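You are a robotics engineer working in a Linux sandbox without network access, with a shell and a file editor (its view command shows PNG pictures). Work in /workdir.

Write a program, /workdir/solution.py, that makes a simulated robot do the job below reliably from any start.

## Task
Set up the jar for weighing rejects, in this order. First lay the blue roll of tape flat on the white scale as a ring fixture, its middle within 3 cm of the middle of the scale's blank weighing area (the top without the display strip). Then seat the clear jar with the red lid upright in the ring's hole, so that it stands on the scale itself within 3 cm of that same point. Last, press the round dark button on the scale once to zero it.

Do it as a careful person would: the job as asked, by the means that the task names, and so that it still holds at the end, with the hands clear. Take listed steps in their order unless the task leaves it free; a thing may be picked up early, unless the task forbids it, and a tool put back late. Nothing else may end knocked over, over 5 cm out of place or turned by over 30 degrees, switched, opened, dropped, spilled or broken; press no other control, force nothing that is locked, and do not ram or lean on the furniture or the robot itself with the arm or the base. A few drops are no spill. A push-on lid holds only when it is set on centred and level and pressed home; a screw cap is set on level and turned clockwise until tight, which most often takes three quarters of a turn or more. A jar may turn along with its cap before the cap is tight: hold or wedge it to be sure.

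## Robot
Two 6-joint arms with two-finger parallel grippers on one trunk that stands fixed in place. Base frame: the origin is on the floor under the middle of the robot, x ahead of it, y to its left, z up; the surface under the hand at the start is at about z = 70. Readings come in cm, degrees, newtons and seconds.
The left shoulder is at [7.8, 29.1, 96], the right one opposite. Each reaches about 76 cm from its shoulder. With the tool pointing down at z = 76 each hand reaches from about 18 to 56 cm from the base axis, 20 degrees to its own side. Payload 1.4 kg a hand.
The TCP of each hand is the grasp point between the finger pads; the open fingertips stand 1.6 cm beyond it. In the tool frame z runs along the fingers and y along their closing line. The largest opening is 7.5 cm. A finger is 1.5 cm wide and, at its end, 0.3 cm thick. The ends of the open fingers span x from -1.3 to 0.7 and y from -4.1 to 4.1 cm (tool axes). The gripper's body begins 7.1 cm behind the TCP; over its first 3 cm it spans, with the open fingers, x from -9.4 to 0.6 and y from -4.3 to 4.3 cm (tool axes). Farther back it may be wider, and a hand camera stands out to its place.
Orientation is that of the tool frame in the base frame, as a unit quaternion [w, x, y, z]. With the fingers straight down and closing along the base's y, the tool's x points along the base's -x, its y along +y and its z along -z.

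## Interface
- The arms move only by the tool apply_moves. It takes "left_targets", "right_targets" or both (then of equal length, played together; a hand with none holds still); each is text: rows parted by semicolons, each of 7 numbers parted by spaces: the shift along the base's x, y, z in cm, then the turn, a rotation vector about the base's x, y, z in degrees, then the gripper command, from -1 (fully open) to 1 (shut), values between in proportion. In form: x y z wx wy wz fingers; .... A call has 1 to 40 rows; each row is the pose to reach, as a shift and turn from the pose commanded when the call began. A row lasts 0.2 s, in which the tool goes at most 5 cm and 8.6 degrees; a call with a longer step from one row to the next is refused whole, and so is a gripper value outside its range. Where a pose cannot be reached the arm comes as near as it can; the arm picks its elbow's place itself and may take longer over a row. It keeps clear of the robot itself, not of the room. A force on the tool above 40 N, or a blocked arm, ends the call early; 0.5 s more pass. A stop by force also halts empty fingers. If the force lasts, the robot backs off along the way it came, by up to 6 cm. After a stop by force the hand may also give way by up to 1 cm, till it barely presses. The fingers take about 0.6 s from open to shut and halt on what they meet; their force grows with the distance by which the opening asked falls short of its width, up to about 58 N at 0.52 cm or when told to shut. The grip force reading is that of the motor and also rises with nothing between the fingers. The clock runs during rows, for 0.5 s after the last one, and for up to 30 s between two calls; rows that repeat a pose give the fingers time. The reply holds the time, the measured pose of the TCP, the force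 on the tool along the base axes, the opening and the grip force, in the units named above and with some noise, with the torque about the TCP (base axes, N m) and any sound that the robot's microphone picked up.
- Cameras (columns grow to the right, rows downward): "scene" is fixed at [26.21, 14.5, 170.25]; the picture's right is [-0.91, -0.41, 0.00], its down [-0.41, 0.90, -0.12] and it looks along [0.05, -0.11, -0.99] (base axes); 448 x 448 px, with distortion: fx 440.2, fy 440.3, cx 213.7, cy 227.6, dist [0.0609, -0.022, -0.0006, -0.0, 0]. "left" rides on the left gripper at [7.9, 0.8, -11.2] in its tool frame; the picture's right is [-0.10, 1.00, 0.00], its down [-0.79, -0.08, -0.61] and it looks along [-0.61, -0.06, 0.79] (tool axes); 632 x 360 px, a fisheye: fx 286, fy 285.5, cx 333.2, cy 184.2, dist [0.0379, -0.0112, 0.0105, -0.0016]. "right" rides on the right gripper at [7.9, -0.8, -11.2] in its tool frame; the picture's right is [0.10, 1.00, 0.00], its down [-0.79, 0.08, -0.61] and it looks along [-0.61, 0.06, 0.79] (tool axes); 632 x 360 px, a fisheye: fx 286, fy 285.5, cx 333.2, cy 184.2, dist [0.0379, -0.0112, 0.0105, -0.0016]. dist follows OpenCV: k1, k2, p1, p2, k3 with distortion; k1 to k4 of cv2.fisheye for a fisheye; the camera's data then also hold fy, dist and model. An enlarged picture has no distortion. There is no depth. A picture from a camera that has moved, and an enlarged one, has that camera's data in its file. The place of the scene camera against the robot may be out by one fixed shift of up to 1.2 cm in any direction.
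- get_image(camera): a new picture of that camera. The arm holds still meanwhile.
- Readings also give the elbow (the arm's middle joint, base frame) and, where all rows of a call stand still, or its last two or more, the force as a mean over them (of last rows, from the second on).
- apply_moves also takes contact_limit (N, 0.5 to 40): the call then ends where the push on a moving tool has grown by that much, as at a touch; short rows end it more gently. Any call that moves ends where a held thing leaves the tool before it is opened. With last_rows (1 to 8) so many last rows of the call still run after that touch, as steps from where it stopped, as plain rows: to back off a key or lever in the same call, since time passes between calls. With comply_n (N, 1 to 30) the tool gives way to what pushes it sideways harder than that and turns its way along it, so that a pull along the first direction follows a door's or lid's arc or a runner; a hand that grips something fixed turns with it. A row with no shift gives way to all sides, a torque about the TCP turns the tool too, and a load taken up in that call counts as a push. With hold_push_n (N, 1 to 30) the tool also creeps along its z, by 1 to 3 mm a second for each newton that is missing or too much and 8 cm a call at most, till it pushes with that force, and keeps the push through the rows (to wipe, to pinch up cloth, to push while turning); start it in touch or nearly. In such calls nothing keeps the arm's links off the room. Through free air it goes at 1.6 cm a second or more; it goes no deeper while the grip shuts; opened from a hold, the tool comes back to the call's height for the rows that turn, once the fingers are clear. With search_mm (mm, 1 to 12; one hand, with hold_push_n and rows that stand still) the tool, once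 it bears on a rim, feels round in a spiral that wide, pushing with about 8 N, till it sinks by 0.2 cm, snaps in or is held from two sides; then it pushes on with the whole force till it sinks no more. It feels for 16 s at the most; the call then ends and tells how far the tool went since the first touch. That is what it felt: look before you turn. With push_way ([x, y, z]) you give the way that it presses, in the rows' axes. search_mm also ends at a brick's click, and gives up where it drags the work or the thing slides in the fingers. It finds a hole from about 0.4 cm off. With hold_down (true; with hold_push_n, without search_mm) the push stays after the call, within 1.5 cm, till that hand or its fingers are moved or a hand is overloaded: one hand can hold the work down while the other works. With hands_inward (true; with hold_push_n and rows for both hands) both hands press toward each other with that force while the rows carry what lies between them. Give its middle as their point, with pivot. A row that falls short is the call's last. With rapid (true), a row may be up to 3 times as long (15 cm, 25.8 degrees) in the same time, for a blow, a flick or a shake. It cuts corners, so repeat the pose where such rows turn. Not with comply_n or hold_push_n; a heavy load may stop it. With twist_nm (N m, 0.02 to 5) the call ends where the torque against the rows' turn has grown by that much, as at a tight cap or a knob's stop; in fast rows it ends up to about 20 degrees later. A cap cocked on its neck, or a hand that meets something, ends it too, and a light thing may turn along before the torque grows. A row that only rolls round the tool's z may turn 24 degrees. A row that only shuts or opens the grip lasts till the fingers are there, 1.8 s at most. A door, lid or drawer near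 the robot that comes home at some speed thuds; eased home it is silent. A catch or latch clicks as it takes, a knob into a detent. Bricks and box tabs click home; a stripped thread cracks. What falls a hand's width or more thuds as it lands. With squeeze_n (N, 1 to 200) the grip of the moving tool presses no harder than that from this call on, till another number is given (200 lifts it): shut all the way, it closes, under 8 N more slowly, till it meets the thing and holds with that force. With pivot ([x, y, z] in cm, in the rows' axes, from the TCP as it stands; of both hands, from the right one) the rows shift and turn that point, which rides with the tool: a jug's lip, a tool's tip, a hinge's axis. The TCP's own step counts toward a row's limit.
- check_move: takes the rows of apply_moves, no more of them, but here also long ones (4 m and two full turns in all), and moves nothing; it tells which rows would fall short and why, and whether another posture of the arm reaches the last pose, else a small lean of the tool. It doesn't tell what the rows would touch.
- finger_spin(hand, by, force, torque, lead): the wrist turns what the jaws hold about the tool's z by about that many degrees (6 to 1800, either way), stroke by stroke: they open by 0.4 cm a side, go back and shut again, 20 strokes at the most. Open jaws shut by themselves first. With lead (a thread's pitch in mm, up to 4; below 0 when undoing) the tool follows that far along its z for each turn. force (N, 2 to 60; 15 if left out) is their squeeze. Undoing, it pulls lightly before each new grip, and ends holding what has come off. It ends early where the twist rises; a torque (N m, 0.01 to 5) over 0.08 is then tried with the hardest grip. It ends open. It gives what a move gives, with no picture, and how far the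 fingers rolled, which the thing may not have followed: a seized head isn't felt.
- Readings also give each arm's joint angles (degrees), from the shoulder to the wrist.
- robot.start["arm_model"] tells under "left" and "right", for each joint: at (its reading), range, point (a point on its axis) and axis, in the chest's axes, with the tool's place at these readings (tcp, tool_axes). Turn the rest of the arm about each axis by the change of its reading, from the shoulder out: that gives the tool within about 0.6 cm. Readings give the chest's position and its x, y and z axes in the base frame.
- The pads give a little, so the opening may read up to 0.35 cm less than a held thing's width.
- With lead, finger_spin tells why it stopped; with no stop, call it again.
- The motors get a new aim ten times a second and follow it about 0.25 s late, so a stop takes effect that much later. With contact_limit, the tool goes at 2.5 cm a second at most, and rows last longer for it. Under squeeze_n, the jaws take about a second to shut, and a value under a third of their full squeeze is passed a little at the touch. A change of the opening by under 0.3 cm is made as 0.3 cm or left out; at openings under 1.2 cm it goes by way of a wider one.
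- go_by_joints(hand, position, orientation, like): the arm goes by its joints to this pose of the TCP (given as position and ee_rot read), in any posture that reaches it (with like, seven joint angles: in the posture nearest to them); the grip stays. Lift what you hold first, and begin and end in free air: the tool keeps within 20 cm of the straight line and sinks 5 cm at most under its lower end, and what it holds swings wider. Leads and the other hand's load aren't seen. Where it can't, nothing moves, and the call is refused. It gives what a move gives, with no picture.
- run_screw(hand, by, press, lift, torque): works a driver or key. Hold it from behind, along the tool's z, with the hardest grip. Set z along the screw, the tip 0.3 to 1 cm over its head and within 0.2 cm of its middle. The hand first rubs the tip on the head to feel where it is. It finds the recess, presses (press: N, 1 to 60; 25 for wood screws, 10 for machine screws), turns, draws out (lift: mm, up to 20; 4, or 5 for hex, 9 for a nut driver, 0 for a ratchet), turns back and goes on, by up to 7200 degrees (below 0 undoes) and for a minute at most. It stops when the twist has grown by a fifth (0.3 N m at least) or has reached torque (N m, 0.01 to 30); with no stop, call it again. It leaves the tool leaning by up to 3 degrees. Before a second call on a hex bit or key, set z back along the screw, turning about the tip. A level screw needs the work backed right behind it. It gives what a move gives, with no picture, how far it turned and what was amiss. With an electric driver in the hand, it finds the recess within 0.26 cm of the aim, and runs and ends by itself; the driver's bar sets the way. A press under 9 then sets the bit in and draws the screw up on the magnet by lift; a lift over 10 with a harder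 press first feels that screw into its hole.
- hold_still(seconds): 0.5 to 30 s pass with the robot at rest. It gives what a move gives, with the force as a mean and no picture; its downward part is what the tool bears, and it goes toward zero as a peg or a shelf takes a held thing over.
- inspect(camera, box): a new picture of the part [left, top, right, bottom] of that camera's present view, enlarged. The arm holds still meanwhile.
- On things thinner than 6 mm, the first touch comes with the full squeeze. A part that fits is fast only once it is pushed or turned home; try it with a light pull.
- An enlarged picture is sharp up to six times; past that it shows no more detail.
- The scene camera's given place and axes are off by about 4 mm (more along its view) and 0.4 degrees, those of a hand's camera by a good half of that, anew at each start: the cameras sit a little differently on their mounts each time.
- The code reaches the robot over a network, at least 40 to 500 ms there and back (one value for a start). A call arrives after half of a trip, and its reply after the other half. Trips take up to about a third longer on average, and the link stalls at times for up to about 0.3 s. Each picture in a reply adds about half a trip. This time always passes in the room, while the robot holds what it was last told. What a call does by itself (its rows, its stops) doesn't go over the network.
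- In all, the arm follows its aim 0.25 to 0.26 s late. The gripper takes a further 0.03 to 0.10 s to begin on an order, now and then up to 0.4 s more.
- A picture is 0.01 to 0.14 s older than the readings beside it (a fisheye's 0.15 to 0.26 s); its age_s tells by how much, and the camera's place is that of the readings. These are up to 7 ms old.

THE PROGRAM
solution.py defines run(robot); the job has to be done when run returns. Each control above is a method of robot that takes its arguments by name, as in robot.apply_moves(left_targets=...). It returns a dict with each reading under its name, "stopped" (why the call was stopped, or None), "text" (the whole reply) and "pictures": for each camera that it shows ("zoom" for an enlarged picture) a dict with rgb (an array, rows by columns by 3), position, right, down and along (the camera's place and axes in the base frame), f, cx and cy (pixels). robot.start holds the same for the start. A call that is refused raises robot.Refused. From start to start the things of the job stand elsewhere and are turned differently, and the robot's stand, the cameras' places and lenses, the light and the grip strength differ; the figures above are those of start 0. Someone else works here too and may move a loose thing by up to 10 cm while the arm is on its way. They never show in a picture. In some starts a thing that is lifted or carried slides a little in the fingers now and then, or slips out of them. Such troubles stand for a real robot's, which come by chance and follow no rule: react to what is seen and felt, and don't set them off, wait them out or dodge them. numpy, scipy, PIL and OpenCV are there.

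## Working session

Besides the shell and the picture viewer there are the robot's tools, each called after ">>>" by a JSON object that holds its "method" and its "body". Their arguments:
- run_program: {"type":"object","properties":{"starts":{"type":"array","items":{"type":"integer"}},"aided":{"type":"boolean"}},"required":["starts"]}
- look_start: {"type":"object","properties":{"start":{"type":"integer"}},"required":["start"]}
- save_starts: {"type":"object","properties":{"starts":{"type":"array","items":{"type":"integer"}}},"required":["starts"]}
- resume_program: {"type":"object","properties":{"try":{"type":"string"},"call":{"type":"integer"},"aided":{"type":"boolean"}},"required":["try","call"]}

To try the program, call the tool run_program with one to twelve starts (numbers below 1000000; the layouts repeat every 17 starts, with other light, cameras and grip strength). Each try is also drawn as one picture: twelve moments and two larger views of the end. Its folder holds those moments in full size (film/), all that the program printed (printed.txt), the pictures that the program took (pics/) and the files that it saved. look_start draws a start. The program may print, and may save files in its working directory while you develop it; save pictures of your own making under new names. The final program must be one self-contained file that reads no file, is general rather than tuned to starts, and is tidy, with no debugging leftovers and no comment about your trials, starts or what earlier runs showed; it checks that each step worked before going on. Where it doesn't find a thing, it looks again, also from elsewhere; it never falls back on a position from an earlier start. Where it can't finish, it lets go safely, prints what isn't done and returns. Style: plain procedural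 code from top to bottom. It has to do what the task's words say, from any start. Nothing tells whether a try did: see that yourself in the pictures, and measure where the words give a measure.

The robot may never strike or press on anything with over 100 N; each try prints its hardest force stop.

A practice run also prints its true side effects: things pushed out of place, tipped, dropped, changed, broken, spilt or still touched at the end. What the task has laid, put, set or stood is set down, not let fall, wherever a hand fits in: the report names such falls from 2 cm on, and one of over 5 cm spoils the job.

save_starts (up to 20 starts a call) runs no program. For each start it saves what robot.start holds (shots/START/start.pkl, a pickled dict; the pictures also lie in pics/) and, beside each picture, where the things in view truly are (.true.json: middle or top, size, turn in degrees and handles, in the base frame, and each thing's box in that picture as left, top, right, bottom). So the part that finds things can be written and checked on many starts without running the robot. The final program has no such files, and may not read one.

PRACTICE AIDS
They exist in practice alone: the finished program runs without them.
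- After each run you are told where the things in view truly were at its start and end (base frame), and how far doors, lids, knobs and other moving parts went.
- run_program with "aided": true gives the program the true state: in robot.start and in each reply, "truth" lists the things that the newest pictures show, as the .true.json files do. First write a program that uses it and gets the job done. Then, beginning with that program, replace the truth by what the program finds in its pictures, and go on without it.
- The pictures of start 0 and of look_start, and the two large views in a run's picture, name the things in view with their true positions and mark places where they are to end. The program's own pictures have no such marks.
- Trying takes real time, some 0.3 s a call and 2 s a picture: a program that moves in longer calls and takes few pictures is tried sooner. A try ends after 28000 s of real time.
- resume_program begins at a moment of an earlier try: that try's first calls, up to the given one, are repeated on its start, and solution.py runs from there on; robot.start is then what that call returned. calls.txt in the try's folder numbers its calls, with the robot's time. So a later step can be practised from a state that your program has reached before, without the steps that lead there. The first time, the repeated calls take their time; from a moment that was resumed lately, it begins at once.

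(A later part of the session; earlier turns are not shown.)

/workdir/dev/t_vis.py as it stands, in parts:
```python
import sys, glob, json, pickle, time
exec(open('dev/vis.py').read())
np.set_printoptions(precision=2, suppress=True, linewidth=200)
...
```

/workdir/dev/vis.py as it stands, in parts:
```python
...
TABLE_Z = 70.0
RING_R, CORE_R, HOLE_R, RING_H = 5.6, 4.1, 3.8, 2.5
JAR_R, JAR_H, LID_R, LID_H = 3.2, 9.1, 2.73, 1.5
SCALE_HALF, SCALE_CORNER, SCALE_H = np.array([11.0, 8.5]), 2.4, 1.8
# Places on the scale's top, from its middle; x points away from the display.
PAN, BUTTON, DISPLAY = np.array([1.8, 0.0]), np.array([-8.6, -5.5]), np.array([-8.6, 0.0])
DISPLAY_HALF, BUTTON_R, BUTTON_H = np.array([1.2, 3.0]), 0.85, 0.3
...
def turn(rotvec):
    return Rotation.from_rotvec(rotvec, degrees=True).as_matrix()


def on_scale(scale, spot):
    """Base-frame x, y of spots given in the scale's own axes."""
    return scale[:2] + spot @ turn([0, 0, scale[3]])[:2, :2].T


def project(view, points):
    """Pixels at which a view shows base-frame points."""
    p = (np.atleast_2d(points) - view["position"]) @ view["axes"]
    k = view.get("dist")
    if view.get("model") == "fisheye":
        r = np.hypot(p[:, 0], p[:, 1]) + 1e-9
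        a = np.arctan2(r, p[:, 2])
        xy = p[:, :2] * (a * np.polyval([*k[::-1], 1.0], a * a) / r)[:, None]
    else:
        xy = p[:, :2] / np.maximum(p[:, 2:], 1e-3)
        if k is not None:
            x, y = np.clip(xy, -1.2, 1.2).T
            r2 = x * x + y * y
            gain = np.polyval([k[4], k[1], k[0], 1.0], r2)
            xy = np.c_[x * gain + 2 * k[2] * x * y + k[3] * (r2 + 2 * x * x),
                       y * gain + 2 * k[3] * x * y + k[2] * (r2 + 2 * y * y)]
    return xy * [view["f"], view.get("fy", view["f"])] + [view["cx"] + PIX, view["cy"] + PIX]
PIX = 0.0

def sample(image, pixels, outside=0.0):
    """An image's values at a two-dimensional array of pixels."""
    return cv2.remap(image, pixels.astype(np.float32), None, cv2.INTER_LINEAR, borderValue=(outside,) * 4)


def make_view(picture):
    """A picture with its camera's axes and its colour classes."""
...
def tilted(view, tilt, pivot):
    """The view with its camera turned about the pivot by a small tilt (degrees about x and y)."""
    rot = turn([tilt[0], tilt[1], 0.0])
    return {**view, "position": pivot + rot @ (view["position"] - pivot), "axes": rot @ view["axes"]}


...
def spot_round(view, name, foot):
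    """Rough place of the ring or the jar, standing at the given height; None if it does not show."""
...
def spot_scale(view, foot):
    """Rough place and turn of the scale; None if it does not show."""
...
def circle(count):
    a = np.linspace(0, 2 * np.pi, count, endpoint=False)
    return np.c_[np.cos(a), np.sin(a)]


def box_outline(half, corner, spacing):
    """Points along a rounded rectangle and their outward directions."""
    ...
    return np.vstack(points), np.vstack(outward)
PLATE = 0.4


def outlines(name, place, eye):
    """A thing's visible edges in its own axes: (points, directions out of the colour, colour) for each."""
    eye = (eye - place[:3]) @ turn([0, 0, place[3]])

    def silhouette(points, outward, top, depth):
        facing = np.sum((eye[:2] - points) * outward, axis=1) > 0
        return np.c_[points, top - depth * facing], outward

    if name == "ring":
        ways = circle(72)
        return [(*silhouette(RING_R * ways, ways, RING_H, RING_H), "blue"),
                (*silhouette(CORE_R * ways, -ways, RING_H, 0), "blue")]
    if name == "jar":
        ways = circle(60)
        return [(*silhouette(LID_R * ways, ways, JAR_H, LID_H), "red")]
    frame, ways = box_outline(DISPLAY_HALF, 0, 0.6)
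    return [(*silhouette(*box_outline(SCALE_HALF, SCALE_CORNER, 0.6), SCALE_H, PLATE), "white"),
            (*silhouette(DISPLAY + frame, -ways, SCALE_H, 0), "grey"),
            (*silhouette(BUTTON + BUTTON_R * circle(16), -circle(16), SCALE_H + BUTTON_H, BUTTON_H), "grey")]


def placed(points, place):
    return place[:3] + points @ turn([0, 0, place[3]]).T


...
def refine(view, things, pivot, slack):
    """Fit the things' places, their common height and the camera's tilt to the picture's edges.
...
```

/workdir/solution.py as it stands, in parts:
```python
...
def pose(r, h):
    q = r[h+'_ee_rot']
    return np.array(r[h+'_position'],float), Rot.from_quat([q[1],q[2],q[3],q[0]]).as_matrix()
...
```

View /workdir/pics/m1.png

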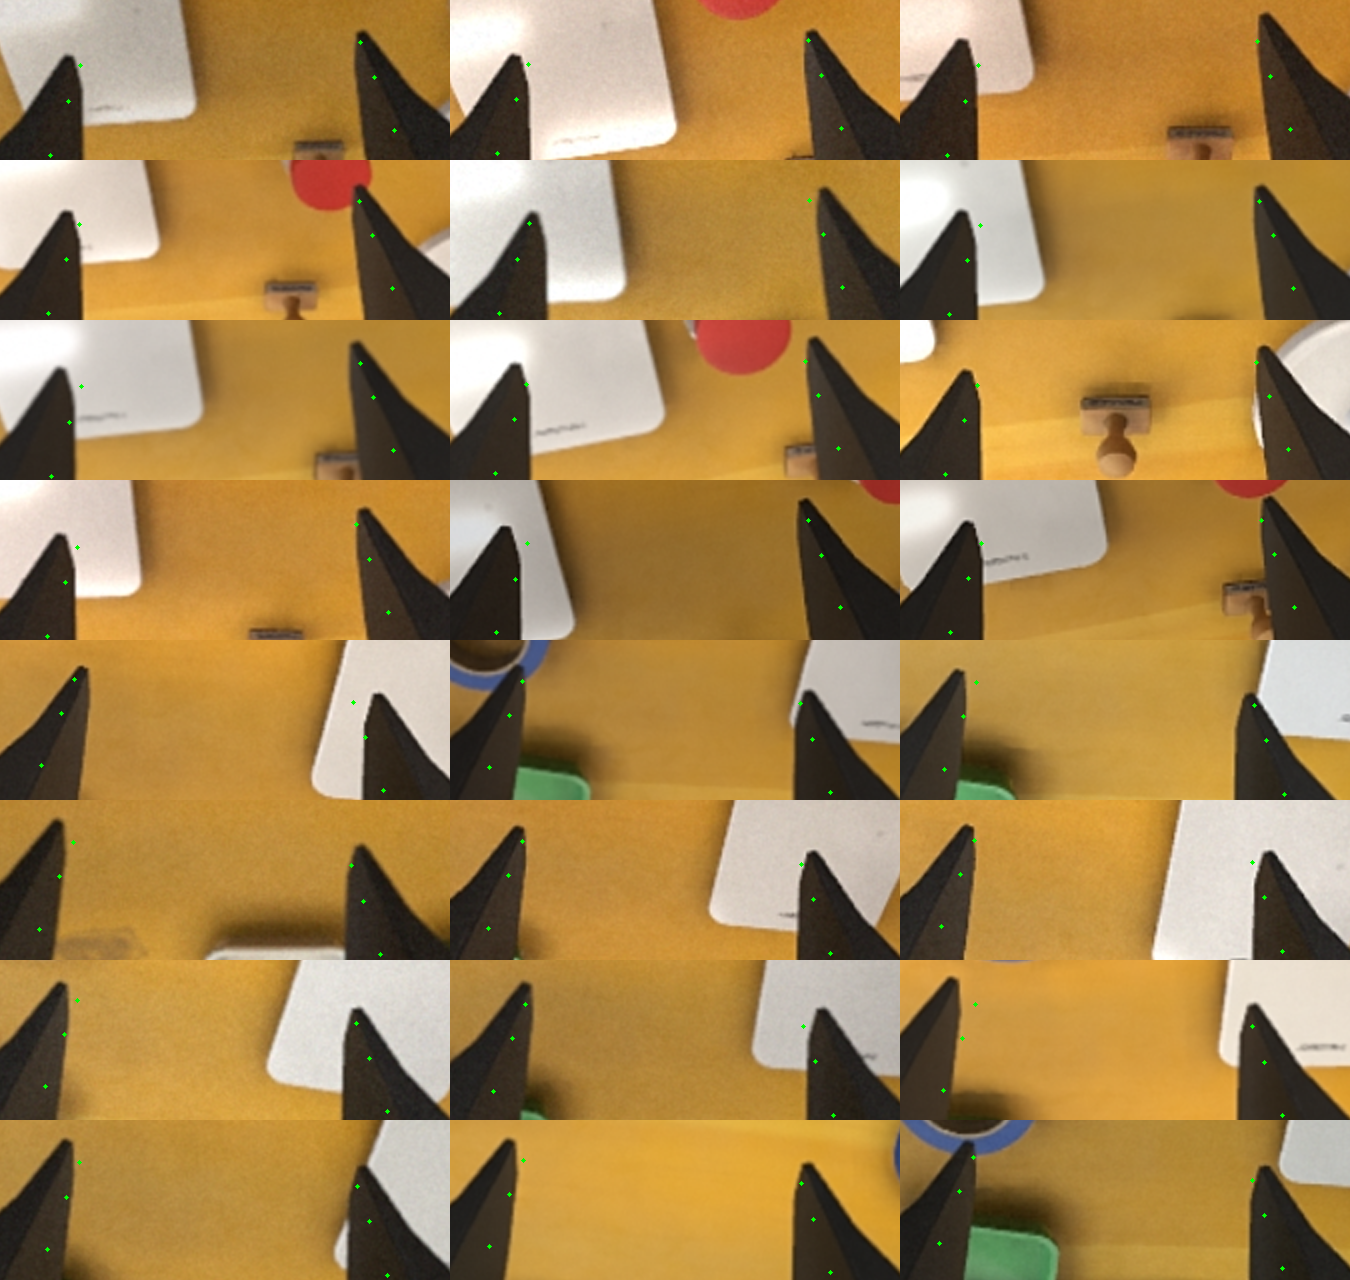

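```bash
cd /workdir; cat > dev/t_tip2.py <<'EOF'
import sys
exec(open('dev/t_vis.py').read().split("if __name__")[0])
ids=sorted(int(p.split('/')[1]) for p in glob.glob('shots/*/start.pkl'))
def find_tip(view, guess):
    offsets = np.arange(-16, 16.1, 0.5)
    window = guess + np.stack(np.meshgrid(offsets, offsets), -1)
    patch = sample(view["rgb"].max(axis=2).astype(np.float32), window)
    black, around = np.percentile(patch[-12:], 10), np.percentile(patch[:40], 15)
    if around < 2 * black: return None
    count, labels = cv2.connectedComponents((cv2.GaussianBlur(patch,(0,0),1) < (black + around) / 2).astype(np.uint8))
    finger = labels == np.argmax(np.bincount(labels[-1], minlength=count)[1:]) + 1
    top = np.argmax(finger.any(axis=1))
    if not 2 < top < len(offsets) - 12 or finger[top+8].sum()>26: return None
    cap = window[top:top + 8][finger[top:top + 8]]
    return cap.mean(axis=0)
for cam in ['left','right']:
  A=[]
  for i in ids:
    s=pickle.load(open(f'shots/{i}/start.pkl','rb'))
    v=make_view(s['pictures'][cam]); q=s[cam+'_ee_rot']; R=Rotation.from_quat([*q[1:],q[0]]).as_matrix(); p=np.array(s[cam+'_position'])
    row=[]
    for sg in (-1,1):
        g=project(v,p+R@[0.2,sg*3.9,1.6])[0]
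        u=find_tip(v,g)
        if u is None: print('miss',i,cam,sg); break
        x=least_squares(lambda x:project(v,p+R@[x[0],x[1],1.6])[0]-u,[0,sg*3.9]).x
        row+=list(x)
    if len(row)==4: A.append(row)
  A=np.array(A); print(cam,len(A),A.mean(0),A.std(0),'dx std',(A[:,0]-A[:,2]).std(),'width',(A[:,3]-A[:,1]).mean(),(A[:,3]-A[:,1]).std(), np.abs(A-A.mean(0)).max(0))
EOF
python3 dev/t_tip2.py
cat > dev/t_reach.py <<'EOF'
exec(open('dev/t_vis.py').read().split("if __name__")[0])
s=pickle.load(open('shots/0/start.pkl','rb'))
DOWN=np.diag([-1.,1,-1])
def arm_pose(model,q):
    rot,shift,points,axes=np.eye(3),np.zeros(3),[],[]
    steps=turn(np.array(model['axis'])*(q-model['at'])[:,None])
    for point,axis,step in zip(np.array(model['point']),model['axis'],steps):
        points.append(rot@point+shift); axes.append(rot@axis)
        shift=shift+rot@(point-step@point); rot=rot@step
    return rot@model['tcp']+shift,rot@np.array(model['tool_axes']).T,np.array(points),np.array(axes)
def ik(model,p,R):
    q=np.array(model['at']); lo,hi=np.array(model['range']).T
    for k in range(25):
        pp,RR,pts,ax=arm_pose(model,q)
        e=np.r_[p-pp,15*Rotation.from_matrix(R@RR.T).as_rotvec()]
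        if np.linalg.norm(e)<0.1: return q
        J=np.r_[np.cross(ax,pp-pts).T,15*ax.T]
        q=np.clip(q+np.clip(np.degrees(J.T@np.linalg.solve(J@J.T+np.eye(6),e)),-25,25),lo,hi)
m=s['arm_model']['left']
t0=time.time()
for P in [(46.8,2,82),(46.8,2,85),(41.8,-3,82),(46.8,-3,82),(46,37,85),(56,37,82),(27,22,76),(27,22,86),(20,25,76)]:
    az=np.degrees(np.arctan2(P[1]-30,P[0]-6))
    for lean in (0,10,20):
        out=[]
        for dy in (0,30,60,90):
            q=ik(m,np.array(P)-[0,0,96],turn([0,0,az+dy])@turn([0,-lean,0])@DOWN)
            out.append('   --   ' if q is None else 'e%3.0f w%3.0f'%(q[3],q[4]))
        print(P,'az %.0f'%az,'lean',lean,out)
print(time.time()-t0)
EOF
python3 dev/t_reach.py
```

```text
miss 2 left -1
miss 7 left -1
miss 11 left -1
miss 13 left -1
miss 103 left -1
miss 105 left -1
miss 107 left -1
miss 110 left -1
miss 111 left -1
miss 112 left -1
miss 123 left -1
miss 124 left -1
miss 125 left -1
miss 127 left -1
miss 128 left -1
miss 130 left -1
miss 131 left -1
miss 137 left -1
miss 140 left -1
left 38 [ 0.33 -4.04  0.34  3.94] [0.11 0.16 0.12 0.16] dx std 0.023737851682607385 width 7.985114785678278 0.12176006113028855 [0.35 0.42 0.36 0.36]
miss 1 right -1
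miss 8 right -1
miss 11 right -1
miss 15 right -1
miss 104 right -1
miss 105 right -1
miss 114 right 1
miss 115 right -1
miss 116 right -1
miss 119 right -1
miss 120 right -1
miss 121 right -1
miss 123 right -1
miss 124 right -1
miss 126 right -1
miss 127 right -1
miss 129 right -1
miss 130 right -1
miss 133 right -1
miss 136 right -1
miss 137 right 1
miss 140 right -1
right 35 [ 0.34 -4.02  0.34  3.97] [0.11 0.19 0.12 0.22] dx std 0.026070799808249567 width 7.990518344243571 0.12675669056436345 [0.36 0.49 0.38 0.5 ]
(46.8, 2, 82) az -34 lean 0 ['   --   ', '   --   ', 'e 36 w 76', 'e 52 w 68']
(46.8, 2, 82) az -34 lean 10 ['e 52 w 59', 'e 52 w 60', 'e 53 w 63', 'e 53 w 68']
(46.8, 2, 82) az -34 lean 20 ['e 74 w 38', 'e 72 w 42', 'e 65 w 53', 'e 53 w 69']
(46.8, 2, 85) az -34 lean 0 ['   --   ', '   --   ', 'e 25 w 85', 'e 47 w 74']
(46.8, 2, 85) az -34 lean 10 ['e 47 w 65', 'e 47 w 66', 'e 48 w 70', 'e 48 w 74']
(46.8, 2, 85) az -34 lean 20 ['e 71 w 44', 'e 69 w 48', 'e 61 w 59', 'e 47 w 76']
(41.8, -3, 82) az -43 lean 0 ['   --   ', 'e 25 w 82', 'e 43 w 73', 'e 57 w 66']
(41.8, -3, 82) az -43 lean 10 ['e 57 w 57', 'e 57 w 58', 'e 58 w 61', 'e 58 w 66']
(41.8, -3, 82) az -43 lean 20 ['e 78 w 37', 'e 75 w 41', 'e 68 w 52', 'e 58 w 67']
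(46.8, -3, 82) az -39 lean 0 ['   --   ', '   --   ', '   --   ', 'e 22 w 83']
(46.8, -3, 82) az -39 lean 10 ['e 19 w 75', 'e 20 w 76', 'e 23 w 78', 'e 25 w 82']
(46.8, -3, 82) az -39 lean 20 ['e 60 w 45', 'e 57 w 49', 'e 47 w 61', 'e 21 w 85']
(46, 37, 85) az 10 lean 0 ['e 73 w 63', 'e 75 w 62', 'e 81 w 59', 'e 89 w 56']
(46, 37, 85) az 10 lean 10 ['e 89 w 47', 'e 89 w 48', 'e 89 w 52', 'e 89 w 57']
(46, 37, 85) az 10 lean 20 ['e102 w 31', 'e101 w 35', 'e 96 w 45', 'e 88 w 58']
(56, 37, 82) az 8 lean 0 ['   --   ', '   --   ', 'e 16 w 86', 'e 46 w 72']
(56, 37, 82) az 8 lean 10 ['e 45 w 62', 'e 45 w 63', 'e 46 w 67', 'e 46 w 71']
(56, 37, 82) az 8 lean 20 ['e 70 w 40', 'e 68 w 44', 'e 60 w 55', 'e 45 w 73']
(27, 22, 76) az -21 lean 0 ['e135 w 22', 'e137 w 22', 'e140 w 20', 'e145 w 19']
(27, 22, 76) az -21 lean 10 ['e146 w 10', 'e146 w 11', 'e146 w 14', 'e146 w 19']
(27, 22, 76) az -21 lean 20 ['e156 w -4', 'e154 w -1', 'e151 w  9', 'e145 w 21']
(27, 22, 86) az -21 lean 0 ['e127 w 47', 'e128 w 47', 'e131 w 47', 'e135 w 47']
(27, 22, 86) az -21 lean 10 ['e135 w 38', 'e135 w 39', 'e136 w 43', 'e136 w 48']
(27, 22, 86) az -21 lean 20 ['e144 w 29', 'e143 w 32', 'e140 w 39', 'e135 w 50']
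(20, 25, 76) az -20 lean 0 ['e154 w 16', 'e155 w 16', 'e158 w 15', 'e162 w 14']
(20, 25, 76) az -20 lean 10 ['e163 w  6', 'e163 w  7', 'e163 w 10', 'e163 w 15']
(20, 25, 76) az -20 lean 20 ['e172 w -5', 'e171 w -1', 'e167 w  7', 'e162 w 18']
0.1578381061553955
```

```bash
cd /workdir; python3 - <<'EOF'
s=open('dev/vis.py').read()
s=s.replace('[view["cx"] + PIX, view["cy"] + PIX]\nPIX = 0.0','[view["cx"], view["cy"]]')
s=s.replace('PLATE = 0.4\n','').replace('SCALE_HALF, SCALE_CORNER, SCALE_H = np.array([11.0, 8.5]), 2.4, 1.8','SCALE_HALF, SCALE_CORNER, SCALE_H, PLATE_H = np.array([11.0, 8.5]), 2.4, 1.8, 0.4').replace('SCALE_H, PLATE)','SCALE_H, PLATE_H)')
open('dev/vis.py','w').write(s)
EOF
cat > dev/act.py <<'EOF'


HANDS = ("left", "right")
DOWN = np.diag([-1.0, 1.0, -1.0])
PARK = {"left": np.array([31.0, 32.0, 95.0]), "right": np.array([31.0, -32.0, 95.0])}
FULL_OPENING, TIP = 7.5, 1.6
TIP_MARKS = np.array([[0.34, -4.0, TIP], [0.34, 4.0, TIP]])
GRIP_HEIGHT = {"ring": 2.1, "jar": 5.8}
GRIP_OPENING = {"ring": 4.6, "jar": FULL_OPENING}
GRIP_WIDTH = {"ring": RING_R - HOLE_R, "jar": 2 * JAR_R}
HEIGHT = {"ring": RING_H, "jar": JAR_H}


def tool(s, hand):
    """The hand's position and its orientation, corrected by the tilt seen in its pictures."""
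    w, *xyz = s["reading"][hand + "_ee_rot"]
    read = Rotation.from_quat([*xyz, w]).as_matrix()
    return np.array(s["reading"][hand + "_position"], float), turn([*s["tilt"][hand], 0]) @ read


def facing(yaw, lean=0.0):
    """Fingers down, turned by yaw about the vertical and leaning outward by lean."""
    return turn([0, 0, yaw]) @ turn([0, -lean, 0]) @ DOWN


def send(s, hand, rows, **options):
    text = "; ".join(" ".join(f"{v:.3f}" for v in (*row, s["grip"][hand])) for row in rows)
    s["reading"] = s["robot"].apply_moves(**{hand + "_targets": text}, **options)
    return s["reading"]["stopped"]


def move(s, hand, position, rotation=None, step=3.0, **options):
    """One straight move. Gives the reason for an early stop, or None."""
    here, now = tool(s, hand)
    spin = np.zeros(3) if rotation is None else Rotation.from_matrix(rotation @ now.T).as_rotvec(degrees=True)
    way = np.r_[position - here, spin]
    count = int(np.clip(np.ceil(max(np.linalg.norm(way[:3]) / step, np.linalg.norm(spin) / 6)), 1, 38))
    return send(s, hand, [way * min(k / count, 1) for k in range(1, count + 2)], **options)


def settle(s, hand, position, rotation, within=0.15, step=3.0):
    """Move through free air until the soft arm has come to rest at the pose."""
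    for _ in range(4):
        if move(s, hand, position, rotation, step):
            return False
        here, now = tool(s, hand)
        if np.linalg.norm(here - position) < within and Rotation.from_matrix(rotation @ now.T).magnitude() < 0.1 * within:
            return True
    return np.linalg.norm(here - position) < within + 0.5


def set_fingers(s, hand, opening, **options):
    s["grip"][hand] = 1 - 2 * opening / FULL_OPENING
    send(s, hand, np.zeros((4, 6)), **options)
    return s["reading"][hand + "_opening"]


def arm_pose(model, angles):
    rot, shift, points, axes = np.eye(3), np.zeros(3), [], []
    steps = turn(np.array(model["axis"]) * (angles - model["at"])[:, None])
    for point, axis, step in zip(np.array(model["point"]), model["axis"], steps):
        points.append(rot @ point + shift)
        axes.append(rot @ axis)
        shift, rot = shift + rot @ (point - step @ point), rot @ step
    return rot @ model["tcp"] + shift, rot @ np.array(model["tool_axes"]).T, np.array(points), np.array(axes)


def strain(s, hand, position, rotation):
    """How near its joint limits the arm comes at this pose: 0 at ease, large out of reach."""
    model = s["arms"][hand]
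    angles, (low, high) = np.array(model["at"], float), np.array(model["range"]).T
    goal, rotation = position - s["reading"]["chest position"], turn([*-s["tilt"][hand], 0]) @ rotation
    for _ in range(20):
        tcp, axes_now, points, axes = arm_pose(model, angles)
        error = np.r_[goal - tcp, 15 * Rotation.from_matrix(rotation @ axes_now.T).as_rotvec()]
        if np.linalg.norm(error) < 0.1:
            room = np.minimum(angles - low, high - angles)
            return np.sum(np.maximum(np.array([10, 10, 0, 45, 12, 15, 20]) - room, 0))
        jacobian = np.r_[np.cross(axes, tcp - points).T, 15 * axes.T]
        change = np.degrees(jacobian.T @ np.linalg.solve(jacobian @ jacobian.T + np.eye(6), error))
        angles = np.clip(angles + np.clip(change, -25, 25), low, high)
    return 500.0


def bearing(s, hand, position):
    """Direction from the hand's shoulder to a position, in degrees."""
    x, y = position[:2] - s["arms"][hand]["point"][0][:2]
    return np.degrees(np.arctan2(y, x))


def in_scale_axes(scale, xy):
    return (xy - scale[:2]) @ turn([0, 0, scale[3]])[:2, :2]


def crowding(things, position, rotation, opening):
    """How far the hand at this pose comes within a safe distance of the things."""
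    half = opening / 2 + 0.4
    hull = [[0, side * half, z] for side in (-1, 1) for z in (TIP, 0)]
    hull += [[x, side * (half + 1.2), -3.5] for side in (-1, 1) for x in (0.6, -3.5)]
    hull += [[x, y, -7.1] for x in (0.6, -4.4, -9.4) for y in (-5.5, 0, 5.5)] + [[7.9, 0, -9.0], [10.0, 0, -10.0]]
    points = position + np.array(hull) @ rotation.T
    total = 0.0
    for name, place in things.items():
        if name == "scale":
            aside = np.max(np.abs(in_scale_axes(place, points[:, :2])) - SCALE_HALF, axis=1)
            above = points[:, 2] - place[2] - SCALE_H + 1.5
        else:
            aside = np.linalg.norm(points[:, :2] - place[:2], axis=1) - (RING_R if name == "ring" else JAR_R)
            above = points[:, 2] - place[2] - HEIGHT[name]
        total += max(0.0, 1.5 - np.min(np.maximum(aside, above)))
    return total


def find_tip(view, guess):
    """The pixel of a fingertip near the guess, or None if it does not stand out."""
    offsets = np.arange(-16, 16.1, 0.5)
    window = guess + np.stack(np.meshgrid(offsets, offsets), -1)
    patch = cv2.GaussianBlur(sample(view["rgb"].max(axis=2).astype(np.float32), window), (0, 0), 1)
    black, around = np.percentile(patch[-12:], 10), np.percentile(patch[:40], 30)
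    if around < 2 * black:
        return None
    count, labels = cv2.connectedComponents((patch < (black + around) / 2).astype(np.uint8))
    finger = labels == np.argmax(np.bincount(labels[-1], minlength=count + 1)[1:]) + 1
    top = np.argmax(finger.any(axis=1))
    if not 2 < top < len(offsets) - 12 or finger[top + 8].sum() > 26:
        return None
    return window[top:top + 8][finger[top:top + 8]].mean(axis=0)


def measure_mount(view, position, rotation):
    """How far the hand's camera sits from its given place (tool axes), from the open fingertips."""
    marks = position + TIP_MARKS @ rotation.T
    tips = [find_tip(view, pixel) for pixel in project(view, marks)]
    if any(tip is None for tip in tips):
        return None
    fit = least_squares(lambda shift: np.r_[(project(view, marks - rotation @ shift) - tips).ravel(), 1.5 * shift], np.zeros(3))
    return fit.x if fit.cost < 3 else None


def look(s, camera):
    """A new view, with what is known of that camera's errors taken out."""
    view = make_view(s["robot"].get_image(camera=camera)["pictures"][camera])
    view["camera"], view["pivot"] = camera, view["position"]
    if camera in HANDS:
        position, rotation = tool(s, camera)
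        view = tilted({**view, "pivot": position}, s["tilt"][camera], position)
        if s["reading"][camera + "_opening"] > FULL_OPENING - 0.05:
            mount = measure_mount(view, position, rotation)
            s["mounts"][camera] += [] if mount is None else [mount]
        if s["mounts"][camera]:
            view["position"] = view["position"] + rotation @ np.median(s["mounts"][camera], axis=0)
    return view


def over_scale(scale, place, margin=0.0):
    return scale is not None and np.all(np.abs(in_scale_axes(scale, place[:2])) < SCALE_HALF + margin)


def face_scale(view, scale):
    """The scale's place, turned so that its display and button lie where the picture shows them."""
    def darkness(place):
        spots = np.vstack([BUTTON + 0.6 * circle(8), DISPLAY + box_outline(DISPLAY_HALF - 0.4, 0, 0.6)[0]])
        pixels = project(view, placed(np.c_[spots, np.full(len(spots), SCALE_H)], place))[None]
        hidden = sample(np.maximum(view["dark"], np.maximum(view["blue"], view["red"])), pixels, 1.0) > 0.5
        return np.mean(np.where(hidden, 0.75, np.minimum(sample(view["shade"]["grey"], pixels), 0.9)))
    return min(scale, scale + [0, 0, 0, 180], key=darkness)


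def locate(s, view, names):
    """Places of the named things that the view shows clearly. Also learns that camera's tilt."""
    camera = view["camera"]
    table = s["table"][camera]
    rough = {}
    scale = spot_scale(view, table)
    if scale is not None:
        known = s["things"].get("scale")
        if known is not None:
            scale[3] += 180 * round((known[3] - scale[3]) / 180)
        rough["scale"] = scale
    for name in names:
        place = spot_round(view, name, table + SCALE_H)
        if place is not None and not over_scale(rough.get("scale", s["things"].get("scale")), place):
            place = spot_round(view, name, table)
        if place is not None:
            rough[name] = place
    while rough:
        slack = (0.01, 1.0) if camera == "scene" else (4.0, 2.0) if not s["levelled"][camera] else (0.3, 0.5) if "scale" in rough or "ring" in rough else (0.01, 0.5)
        found, tilt, share = refine(view, rough, view["pivot"], slack)
        worst = min(share, key=share.get)
        if share[worst] < 0.3:
            del rough[worst]
            continue
        if "scale" in found and "scale" not in s["things"]:
            found["scale"] = face_scale(tilted(view, tilt, view["pivot"]), found["scale"])
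        s["table"][camera] += found[worst][2] - rough[worst][2]
        if camera in HANDS:
            s["tilt"][camera] = s["tilt"][camera] + tilt
            s["levelled"][camera] |= "scale" in found
            view.update(tilted(view, tilt, view["pivot"]))
        note(camera, 'tilt', s["tilt"].get(camera), 'table %.2f' % s["table"][camera], {n: (p, round(float(share[n]), 2)) for n, p in found.items()})
        return found
    note(camera, 'nothing')
    return {}


def held_pose(s, view, name, foot):
    """Where the foot of a held thing is, and how the thing is tilted; None if it does not show."""
    top = foot + [0, 0, HEIGHT[name]]
    found, tilt, share = refine(view, {name: np.r_[foot, 0.0]}, top, (4.0, 2.0))
    foot2 = top + turn([*-tilt, 0]) @ (found[name][:3] - top)
    note('held', name, 'top shift', found[name][:3] - foot, 'foot shift', foot2 - foot, 'tilt', -tilt, share)
    return (foot2, -tilt) if share[name] > 0.3 else None


def park(s, hand):
    """Lift the hand clear and take it to its side of the table, open."""
    here = tool(s, hand)[0]
    if here[2] < TABLE_Z + 14:
        move(s, hand, np.r_[here[:2], TABLE_Z + 15])
    s["grip"][hand] = -1.0
    if np.linalg.norm(here - PARK[hand]) > 2:
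        move(s, hand, PARK[hand], facing(0), step=4.0)


def survey(s):
    """Find all three things with the hands out of the way."""
    for hand in HANDS:
        park(s, hand)
    things = {}
    for camera in ("scene", *HANDS):
        found = locate(s, look(s, camera), ("ring", "jar"))
        things = {**found, **things}
        s["things"].update(things)
    return things


def grip_point(name, foot, rotation, side):
    """Where the TCP is when it holds a thing whose foot is at the given place."""
    aside = side * (RING_R + HOLE_R) / 2 * rotation[:, 1] if name == "ring" else 0.0
    return foot[:3] + aside + [0, 0, GRIP_HEIGHT[name]]


def best_turn(s, hand, name, foot, lean, side):
    """The easiest way to face a thing at this place: (cost, rotation)."""
    others = {n: p for n, p in s["things"].items() if n != name and np.linalg.norm(p[:2] - foot[:2]) > 4}
    choices = []
    for twist in range(-90, 91, 15):
        rotation = facing(bearing(s, hand, foot) + twist, lean)
        point = grip_point(name, foot, rotation, side)
        cost = sum(strain(s, hand, point + [0, 0, rise], rotation) for rise in (0, 8))
        cost += 40 * crowding(others, point, rotation, GRIP_OPENING[name]) + 0.1 * abs(twist)
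        choices.append((cost, rotation))
    return min(choices, key=lambda choice: choice[0])


def plan_carry(s, name, foot, goal):
    """The hand, its lean, the side to hold and its rotation for taking a thing to the goal."""
    choices = []
    for hand in HANDS:
        for lean in (0, 10, 20):
            for side in (-1, 1) if name == "ring" else (0,):
                cost, rotation = best_turn(s, hand, name, foot, lean, side)
                if cost < 500:
                    cost += best_turn(s, hand, name, goal, lean, side)[0] + 0.5 * lean
                    choices.append((cost, hand, lean, side, rotation))
    note('plan', name, sorted([(round(float(c[0])), *c[1:4]) for c in choices]))
    return min(choices, key=lambda choice: choice[0])[1:] if choices else None


def pick(s, hand, name, rotation, side):
    """Home in on the thing with the hand's camera and grip it. Gives its foot in tool axes, or None."""
    foot = s["things"][name]
    s["grip"][hand] = -1.0
    clear = HEIGHT[name] + TIP - GRIP_HEIGHT[name]
    for rise, within in ((clear + 6, 1.0), (clear + 1.8, 0.2), (clear + 1.0, 0.12)):
        settle(s, hand, grip_point(name, foot, rotation, side) + [0, 0, rise], rotation, within)
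        s["grip"][hand] = 1 - 2 * GRIP_OPENING[name] / FULL_OPENING
        seen = locate(s, look(s, hand), ("ring", "jar")).get(name)
        if seen is None:
            return None
        s["things"][name] = seen
        if np.linalg.norm(seen[:2] - foot[:2]) > 3:
            return None
        foot = seen
    point = grip_point(name, foot, rotation, side)
    settle(s, hand, point + [0, 0, clear + 0.6], rotation, 0.12)
    for rise in (clear / 2, 0):
        if move(s, hand, point + [0, 0, rise], rotation, step=0.6, contact_limit=12):
            note('touched')
    seen = locate(s, look(s, hand), ("ring", "jar")).get(name)
    note('before grip', tool(s, hand)[0] - grip_point(name, seen, rotation, side) if seen is not None else None)
    width = set_fingers(s, hand, 0, squeeze_n=30)
    if abs(width - GRIP_WIDTH[name]) > 0.7:
        set_fingers(s, hand, GRIP_OPENING[name])
        return None
    position, rotation = tool(s, hand)
    held_pose(s, look(s, hand), name, foot[:3])
    aside = side * (RING_R + HOLE_R) / 2
    offset = rotation.T @ (foot[:3] - position)
    return np.array([offset[0], -aside, offset[2]])


def goal_for(s, name, seen):
    if "scale" not in seen or name == "jar" and "ring" not in seen:
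        return None
    scale = seen["scale"]
    xy = on_scale(scale, PAN) if name == "ring" else seen["ring"][:2]
    return np.r_[xy, scale[2] + SCALE_H]


def carry(s, name):
    goal = goal_for(s, name, s["things"])
    choice = plan_carry(s, name, s["things"][name], goal)
    if choice is None:
        return False
    hand, lean, side, rotation = choice
    offset = pick(s, hand, name, rotation, side)
    if offset is None:
        return False
    clear = 0 if name == "ring" else RING_H
    lift = TABLE_Z + SCALE_H + clear + 2.5
    here = tool(s, hand)[0]
    if move(s, hand, np.r_[here[:2], lift + GRIP_HEIGHT[name]], rotation, step=1.5):
        return False
    position, rot = tool(s, hand)
    held_pose(s, look(s, hand), name, position + rot @ offset)
    rotation = best_turn(s, hand, name, goal, lean, side)[1]
    for rise, within in ((clear + 2.5, 0.5), (clear + 1.2, 0.12), (clear + 0.8, 0.12)):
        if not settle(s, hand, goal + [0, 0, rise] - rotation @ offset, rotation, within, step=2.0):
            return False
        view = look(s, hand)
        seen = locate(s, view, ("ring",) if name == "jar" else ())
        position, rot = tool(s, hand)
        held_pose(s, view, name, position + rot @ offset)
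        if goal_for(s, name, seen) is not None:
            goal = goal_for(s, name, seen)
    settle(s, hand, goal + [0, 0, clear + 0.6] - rotation @ offset, rotation, 0.12)
    for rise in ((1.2, 0.4, -0.4) if name == "jar" else (-0.4,)):
        if move(s, hand, goal + [0, 0, rise] - rotation @ offset, rotation, step=0.5, contact_limit=8):
            note('touched')
    position, rot = tool(s, hand)
    note('down', position + rot @ offset - goal)
    look(s, hand)
    set_fingers(s, hand, GRIP_OPENING[name])
    move(s, hand, position + [0, 0, 1.5], rotation, step=1.0)
    move(s, hand, position + [0, 0, HEIGHT[name] + TIP - GRIP_HEIGHT[name] + 2.5], rotation, step=1.5)
    locate(s, look(s, hand), ("ring", "jar"))
    return True


def zoom_display(s):
    view = look(s, "scene")
    scale = s["things"]["scale"]
    u, v = project(view, np.r_[on_scale(scale, DISPLAY), scale[2] + SCALE_H])[0]
    return s["robot"].inspect(camera="scene", box=[int(u - 38), int(v - 38), int(u + 38), int(v + 38)])


def press(s):
    scale = s["things"]["scale"]
    point = np.r_[on_scale(scale, BUTTON), scale[2] + SCALE_H + BUTTON_H + TIP]
    others = {n: p for n, p in s["things"].items() if n != "scale"}
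    choices = []
    for hand in HANDS:
        for twist in range(-90, 91, 15):
            rotation = facing(bearing(s, hand, point) + twist)
            cost = sum(strain(s, hand, point + [0, 0, rise], rotation) for rise in (0, 10))
            choices.append((cost + 40 * crowding(others, point, rotation, 0) + 0.1 * abs(twist), hand, rotation))
    cost, hand, rotation = min(choices, key=lambda choice: choice[0])
    note('press', cost, hand)
    s["grip"][hand] = 1.0
    for rise, within in ((11, 1.0), (4, 0.2), (1.5, 0.12)):
        settle(s, hand, point + [0, 0, rise], rotation, within)
        scale = locate(s, look(s, hand), ("ring", "jar")).get("scale", scale)
        point = np.r_[on_scale(scale, BUTTON), scale[2] + SCALE_H + BUTTON_H + TIP]
    settle(s, hand, point + [0, 0, 1.0], rotation, 0.12)
    for depth in (0.4, 0, -0.3, -0.6, -0.9, -1.2):
        send(s, hand, [[0, 0, -0.6 if depth == 0.4 else -0.35, 0, 0, 0]] * 3)
        note('press', tool(s, hand)[0] - point)
        look(s, hand)
    move(s, hand, point + [0, 0, 11], rotation)
    park(s, hand)


def run(robot):
    s = {"robot": robot, "reading": robot.start, "arms": robot.start["arm_model"], "things": {},
         "grip": dict.fromkeys(HANDS, -1.0), "tilt": {hand: np.zeros(2) for hand in HANDS},
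         "levelled": dict.fromkeys(HANDS, False), "mounts": {hand: [] for hand in HANDS},
         "table": dict.fromkeys(("scene", *HANDS), TABLE_Z)}
    for _ in range(6):
        things = survey(s)
        if len(things) < 3:
            break
        pan = on_scale(things["scale"], PAN)
        if np.linalg.norm(things["ring"][:2] - pan) > 2:
            carry(s, "ring")
        elif np.linalg.norm(things["jar"][:2] - things["ring"][:2]) > 1.2:
            carry(s, "jar")
        else:
            zoom_display(s)
            press(s)
            zoom_display(s)
            return
        zoom_display(s)
    print("not done")
EOF
cat > dev/wrap.py <<'EOF'


import pickle as _pickle
np.set_printoptions(precision=2, suppress=True, linewidth=220, legacy='1.25')
def note(*a): print('   *', *[str(x).replace('array','') for x in a])
class _Log:
    def __init__(self, robot):
        self.r = robot; self.start = robot.start; self.Refused = robot.Refused; self.log = [('start', {}, robot.start)]
    def __getattr__(self, name):
        f = getattr(self.r, name)
        def call(**kw):
            r = f(**kw); self.log.append((name, kw, r)); n = len(self.log) - 1
            if name == 'apply_moves':
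                h = 'left' if 'left_targets' in kw else 'right'
                rows = kw[h + '_targets'].split(';')
                print(n, 't%.1f' % r['time'], h[0], len(rows), 'by', np.array(rows[-1].split(), float), {k: v for k, v in kw.items() if 'targets' not in k} or '', '->', np.array(r[h + '_position']), 'F', r[h + '_wrist_force'], 'op', r[h + '_opening'], r[h + '_gripper_force'], r['stopped'] or '', [(k, v) for k, v in r.items() if 'sound' in k or 'heard' in k] or '')
            else:
                tr = [(t['name'][-4:], t['centre'], t['tilt']) for t in r.get('truth', []) if t['name'] in ('masking tape', 'reject jar')] + [('btn', t['now']) for t in r.get('truth', []) if 'tare' in t['name']]
                print(n, name, kw, tr or '')
            return r
        return call
_run = run
def run(robot):
    w = _Log(robot)
    try: _run(w)
    finally:
        for n, kw, r in w.log:
            for p in r.get('pictures', {}).values(): p['rgb'] = cv2.imencode('.png', p['rgb'])[1]
        _pickle.dump(w.log, open('log.pkl', 'wb'))
        print(' ' * 1600)
EOF
cat dev/vis.py dev/act.py dev/wrap.py > solution.py; python3 -c "import solution"; df -h /workdir | tail -1
```

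```text
/dev/vda        252G  1.7G   80G   3% /
```

>>> {"method": "run_program", "body": {"starts": [0], "aided": true}}

```text
start 0: the program ran to its end; ended at 167 s after 126 calls; force stops 0; side effects: none; picture: runs/006_start0/film.png
truly, at the start (base frame, cm): masking tape middle [35.5, -23.3, 71.2], turned 160.0 degrees; kitchen scale pan top [46.8, 2.0, 71.8], turned -90.0 degrees; reject jar middle [45.7, 36.7, 74.4], turned -119.0 degrees; kitchen scale tare button middle [36.4, -3.5, 71.9], slid to -0.0 (shut 0.0, open 0.2); kitchen scale middle [45.0, 2.0, 70.9], turned -90.0 degrees; jar lid middle [45.7, 36.7, 78.4], turned -119.0 degrees; green parts tray middle [66.5, -31.0, 71.7], turned 84.0 degrees; finished cord lock middle [75.7, -16.0, 70.8], turned 109.0 degrees; finished cord lock middle [75.9, -12.2, 70.8], turned -132.0 degrees; finished cord lock middle [75.8, -19.9, 70.8], turned -167.0 degrees
truly, at the end (base frame, cm): masking tape middle [47.6, 1.8, 73.0], turned 119.0 degrees; kitchen scale pan top [46.8, 2.0, 71.8], turned -90.0 degrees; reject jar middle [48.0, 1.6, 76.2], turned -164.0 degrees; kitchen scale tare button middle [36.4, -3.5, 71.9], slid to -0.0 (shut 0.0, open 0.2); jar lid middle [48.0, 1.6, 80.2], turned -164.0 degrees; desk lamp middle [67.5, 31.6, 92.8], turned 20.0 degrees; rubber stamp middle [63.0, 22.0, 73.4], turned -95.0 degrees; kitchen scale middle [45.0, 2.0, 70.9], turned -90.0 degrees; green parts tray middle [66.5, -31.0, 71.7], turned 84.0 degrees
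truly, parts that move: kitchen scale tare button slides from 0 (shut) to 2 (open) mm: -0 at the start, -0 to 1.9 on the way, -0 at the end; cord lock button slides from 0 (shut) to 3 (open) mm: -0 at the start, -0 to -0 on the way, -0 at the end; desk lamp switch slides from 0 (shut) to 2 (open) mm: -0 at the start, -0 to -0 on the way, -0 at the end
1.6, 76.2], 0), ('btn', 0.1)]
120 t158.8 l 3 by [ 0.    0.   -0.35  0.    0.    0.    1.  ]  -> [36.92 -3.14 73.8 ] F [-0.5, 1.1, 3.2] op 0.0 3.9  
   * press [ 0.03 -0.09 -0.23]
121 get_image {'camera': 'left'} [('tape', [47.6, 1.8, 73.0], 0), (' jar', [48.0, 1.6, 76.2], 0), ('btn', 0.19)]
122 t161.2 l 5 by [-0.03  0.09 11.23  0.01 -0.03  0.09  1.  ]  -> [36.76 -2.89 83.13] F [4.2, -3.7, -0.7] op 0.0 3.5  
123 t162.5 l 2 by [0.   0.   1.87 0.   0.   0.   1.  ]  -> [36.69 -2.7  84.83] F [-0.8, 0.6, -3.3] op 0.0 4.0  
124 t165.5 l 11 by [-5.69 34.7  10.17 -0.57 -1.32 47.17 -1.  ]  -> [30.96 31.67 95.39] F [-0.1, -0.4, -2.8] op 7.5 0.0  
125 get_image {'camera': 'scene'} [('tape', [47.6, 1.8, 73.0], 0), (' jar', [48.0, 1.6, 76.2], 0), ('btn', -0.0)]
126 inspect {'camera': 'scene', 'box': [157, 176, 233, 252]} [('tape', [47.6, 1.8, 73.0], 0), (' jar', [48.0, 1.6, 76.2], 0), ('btn', -0.0)]
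```

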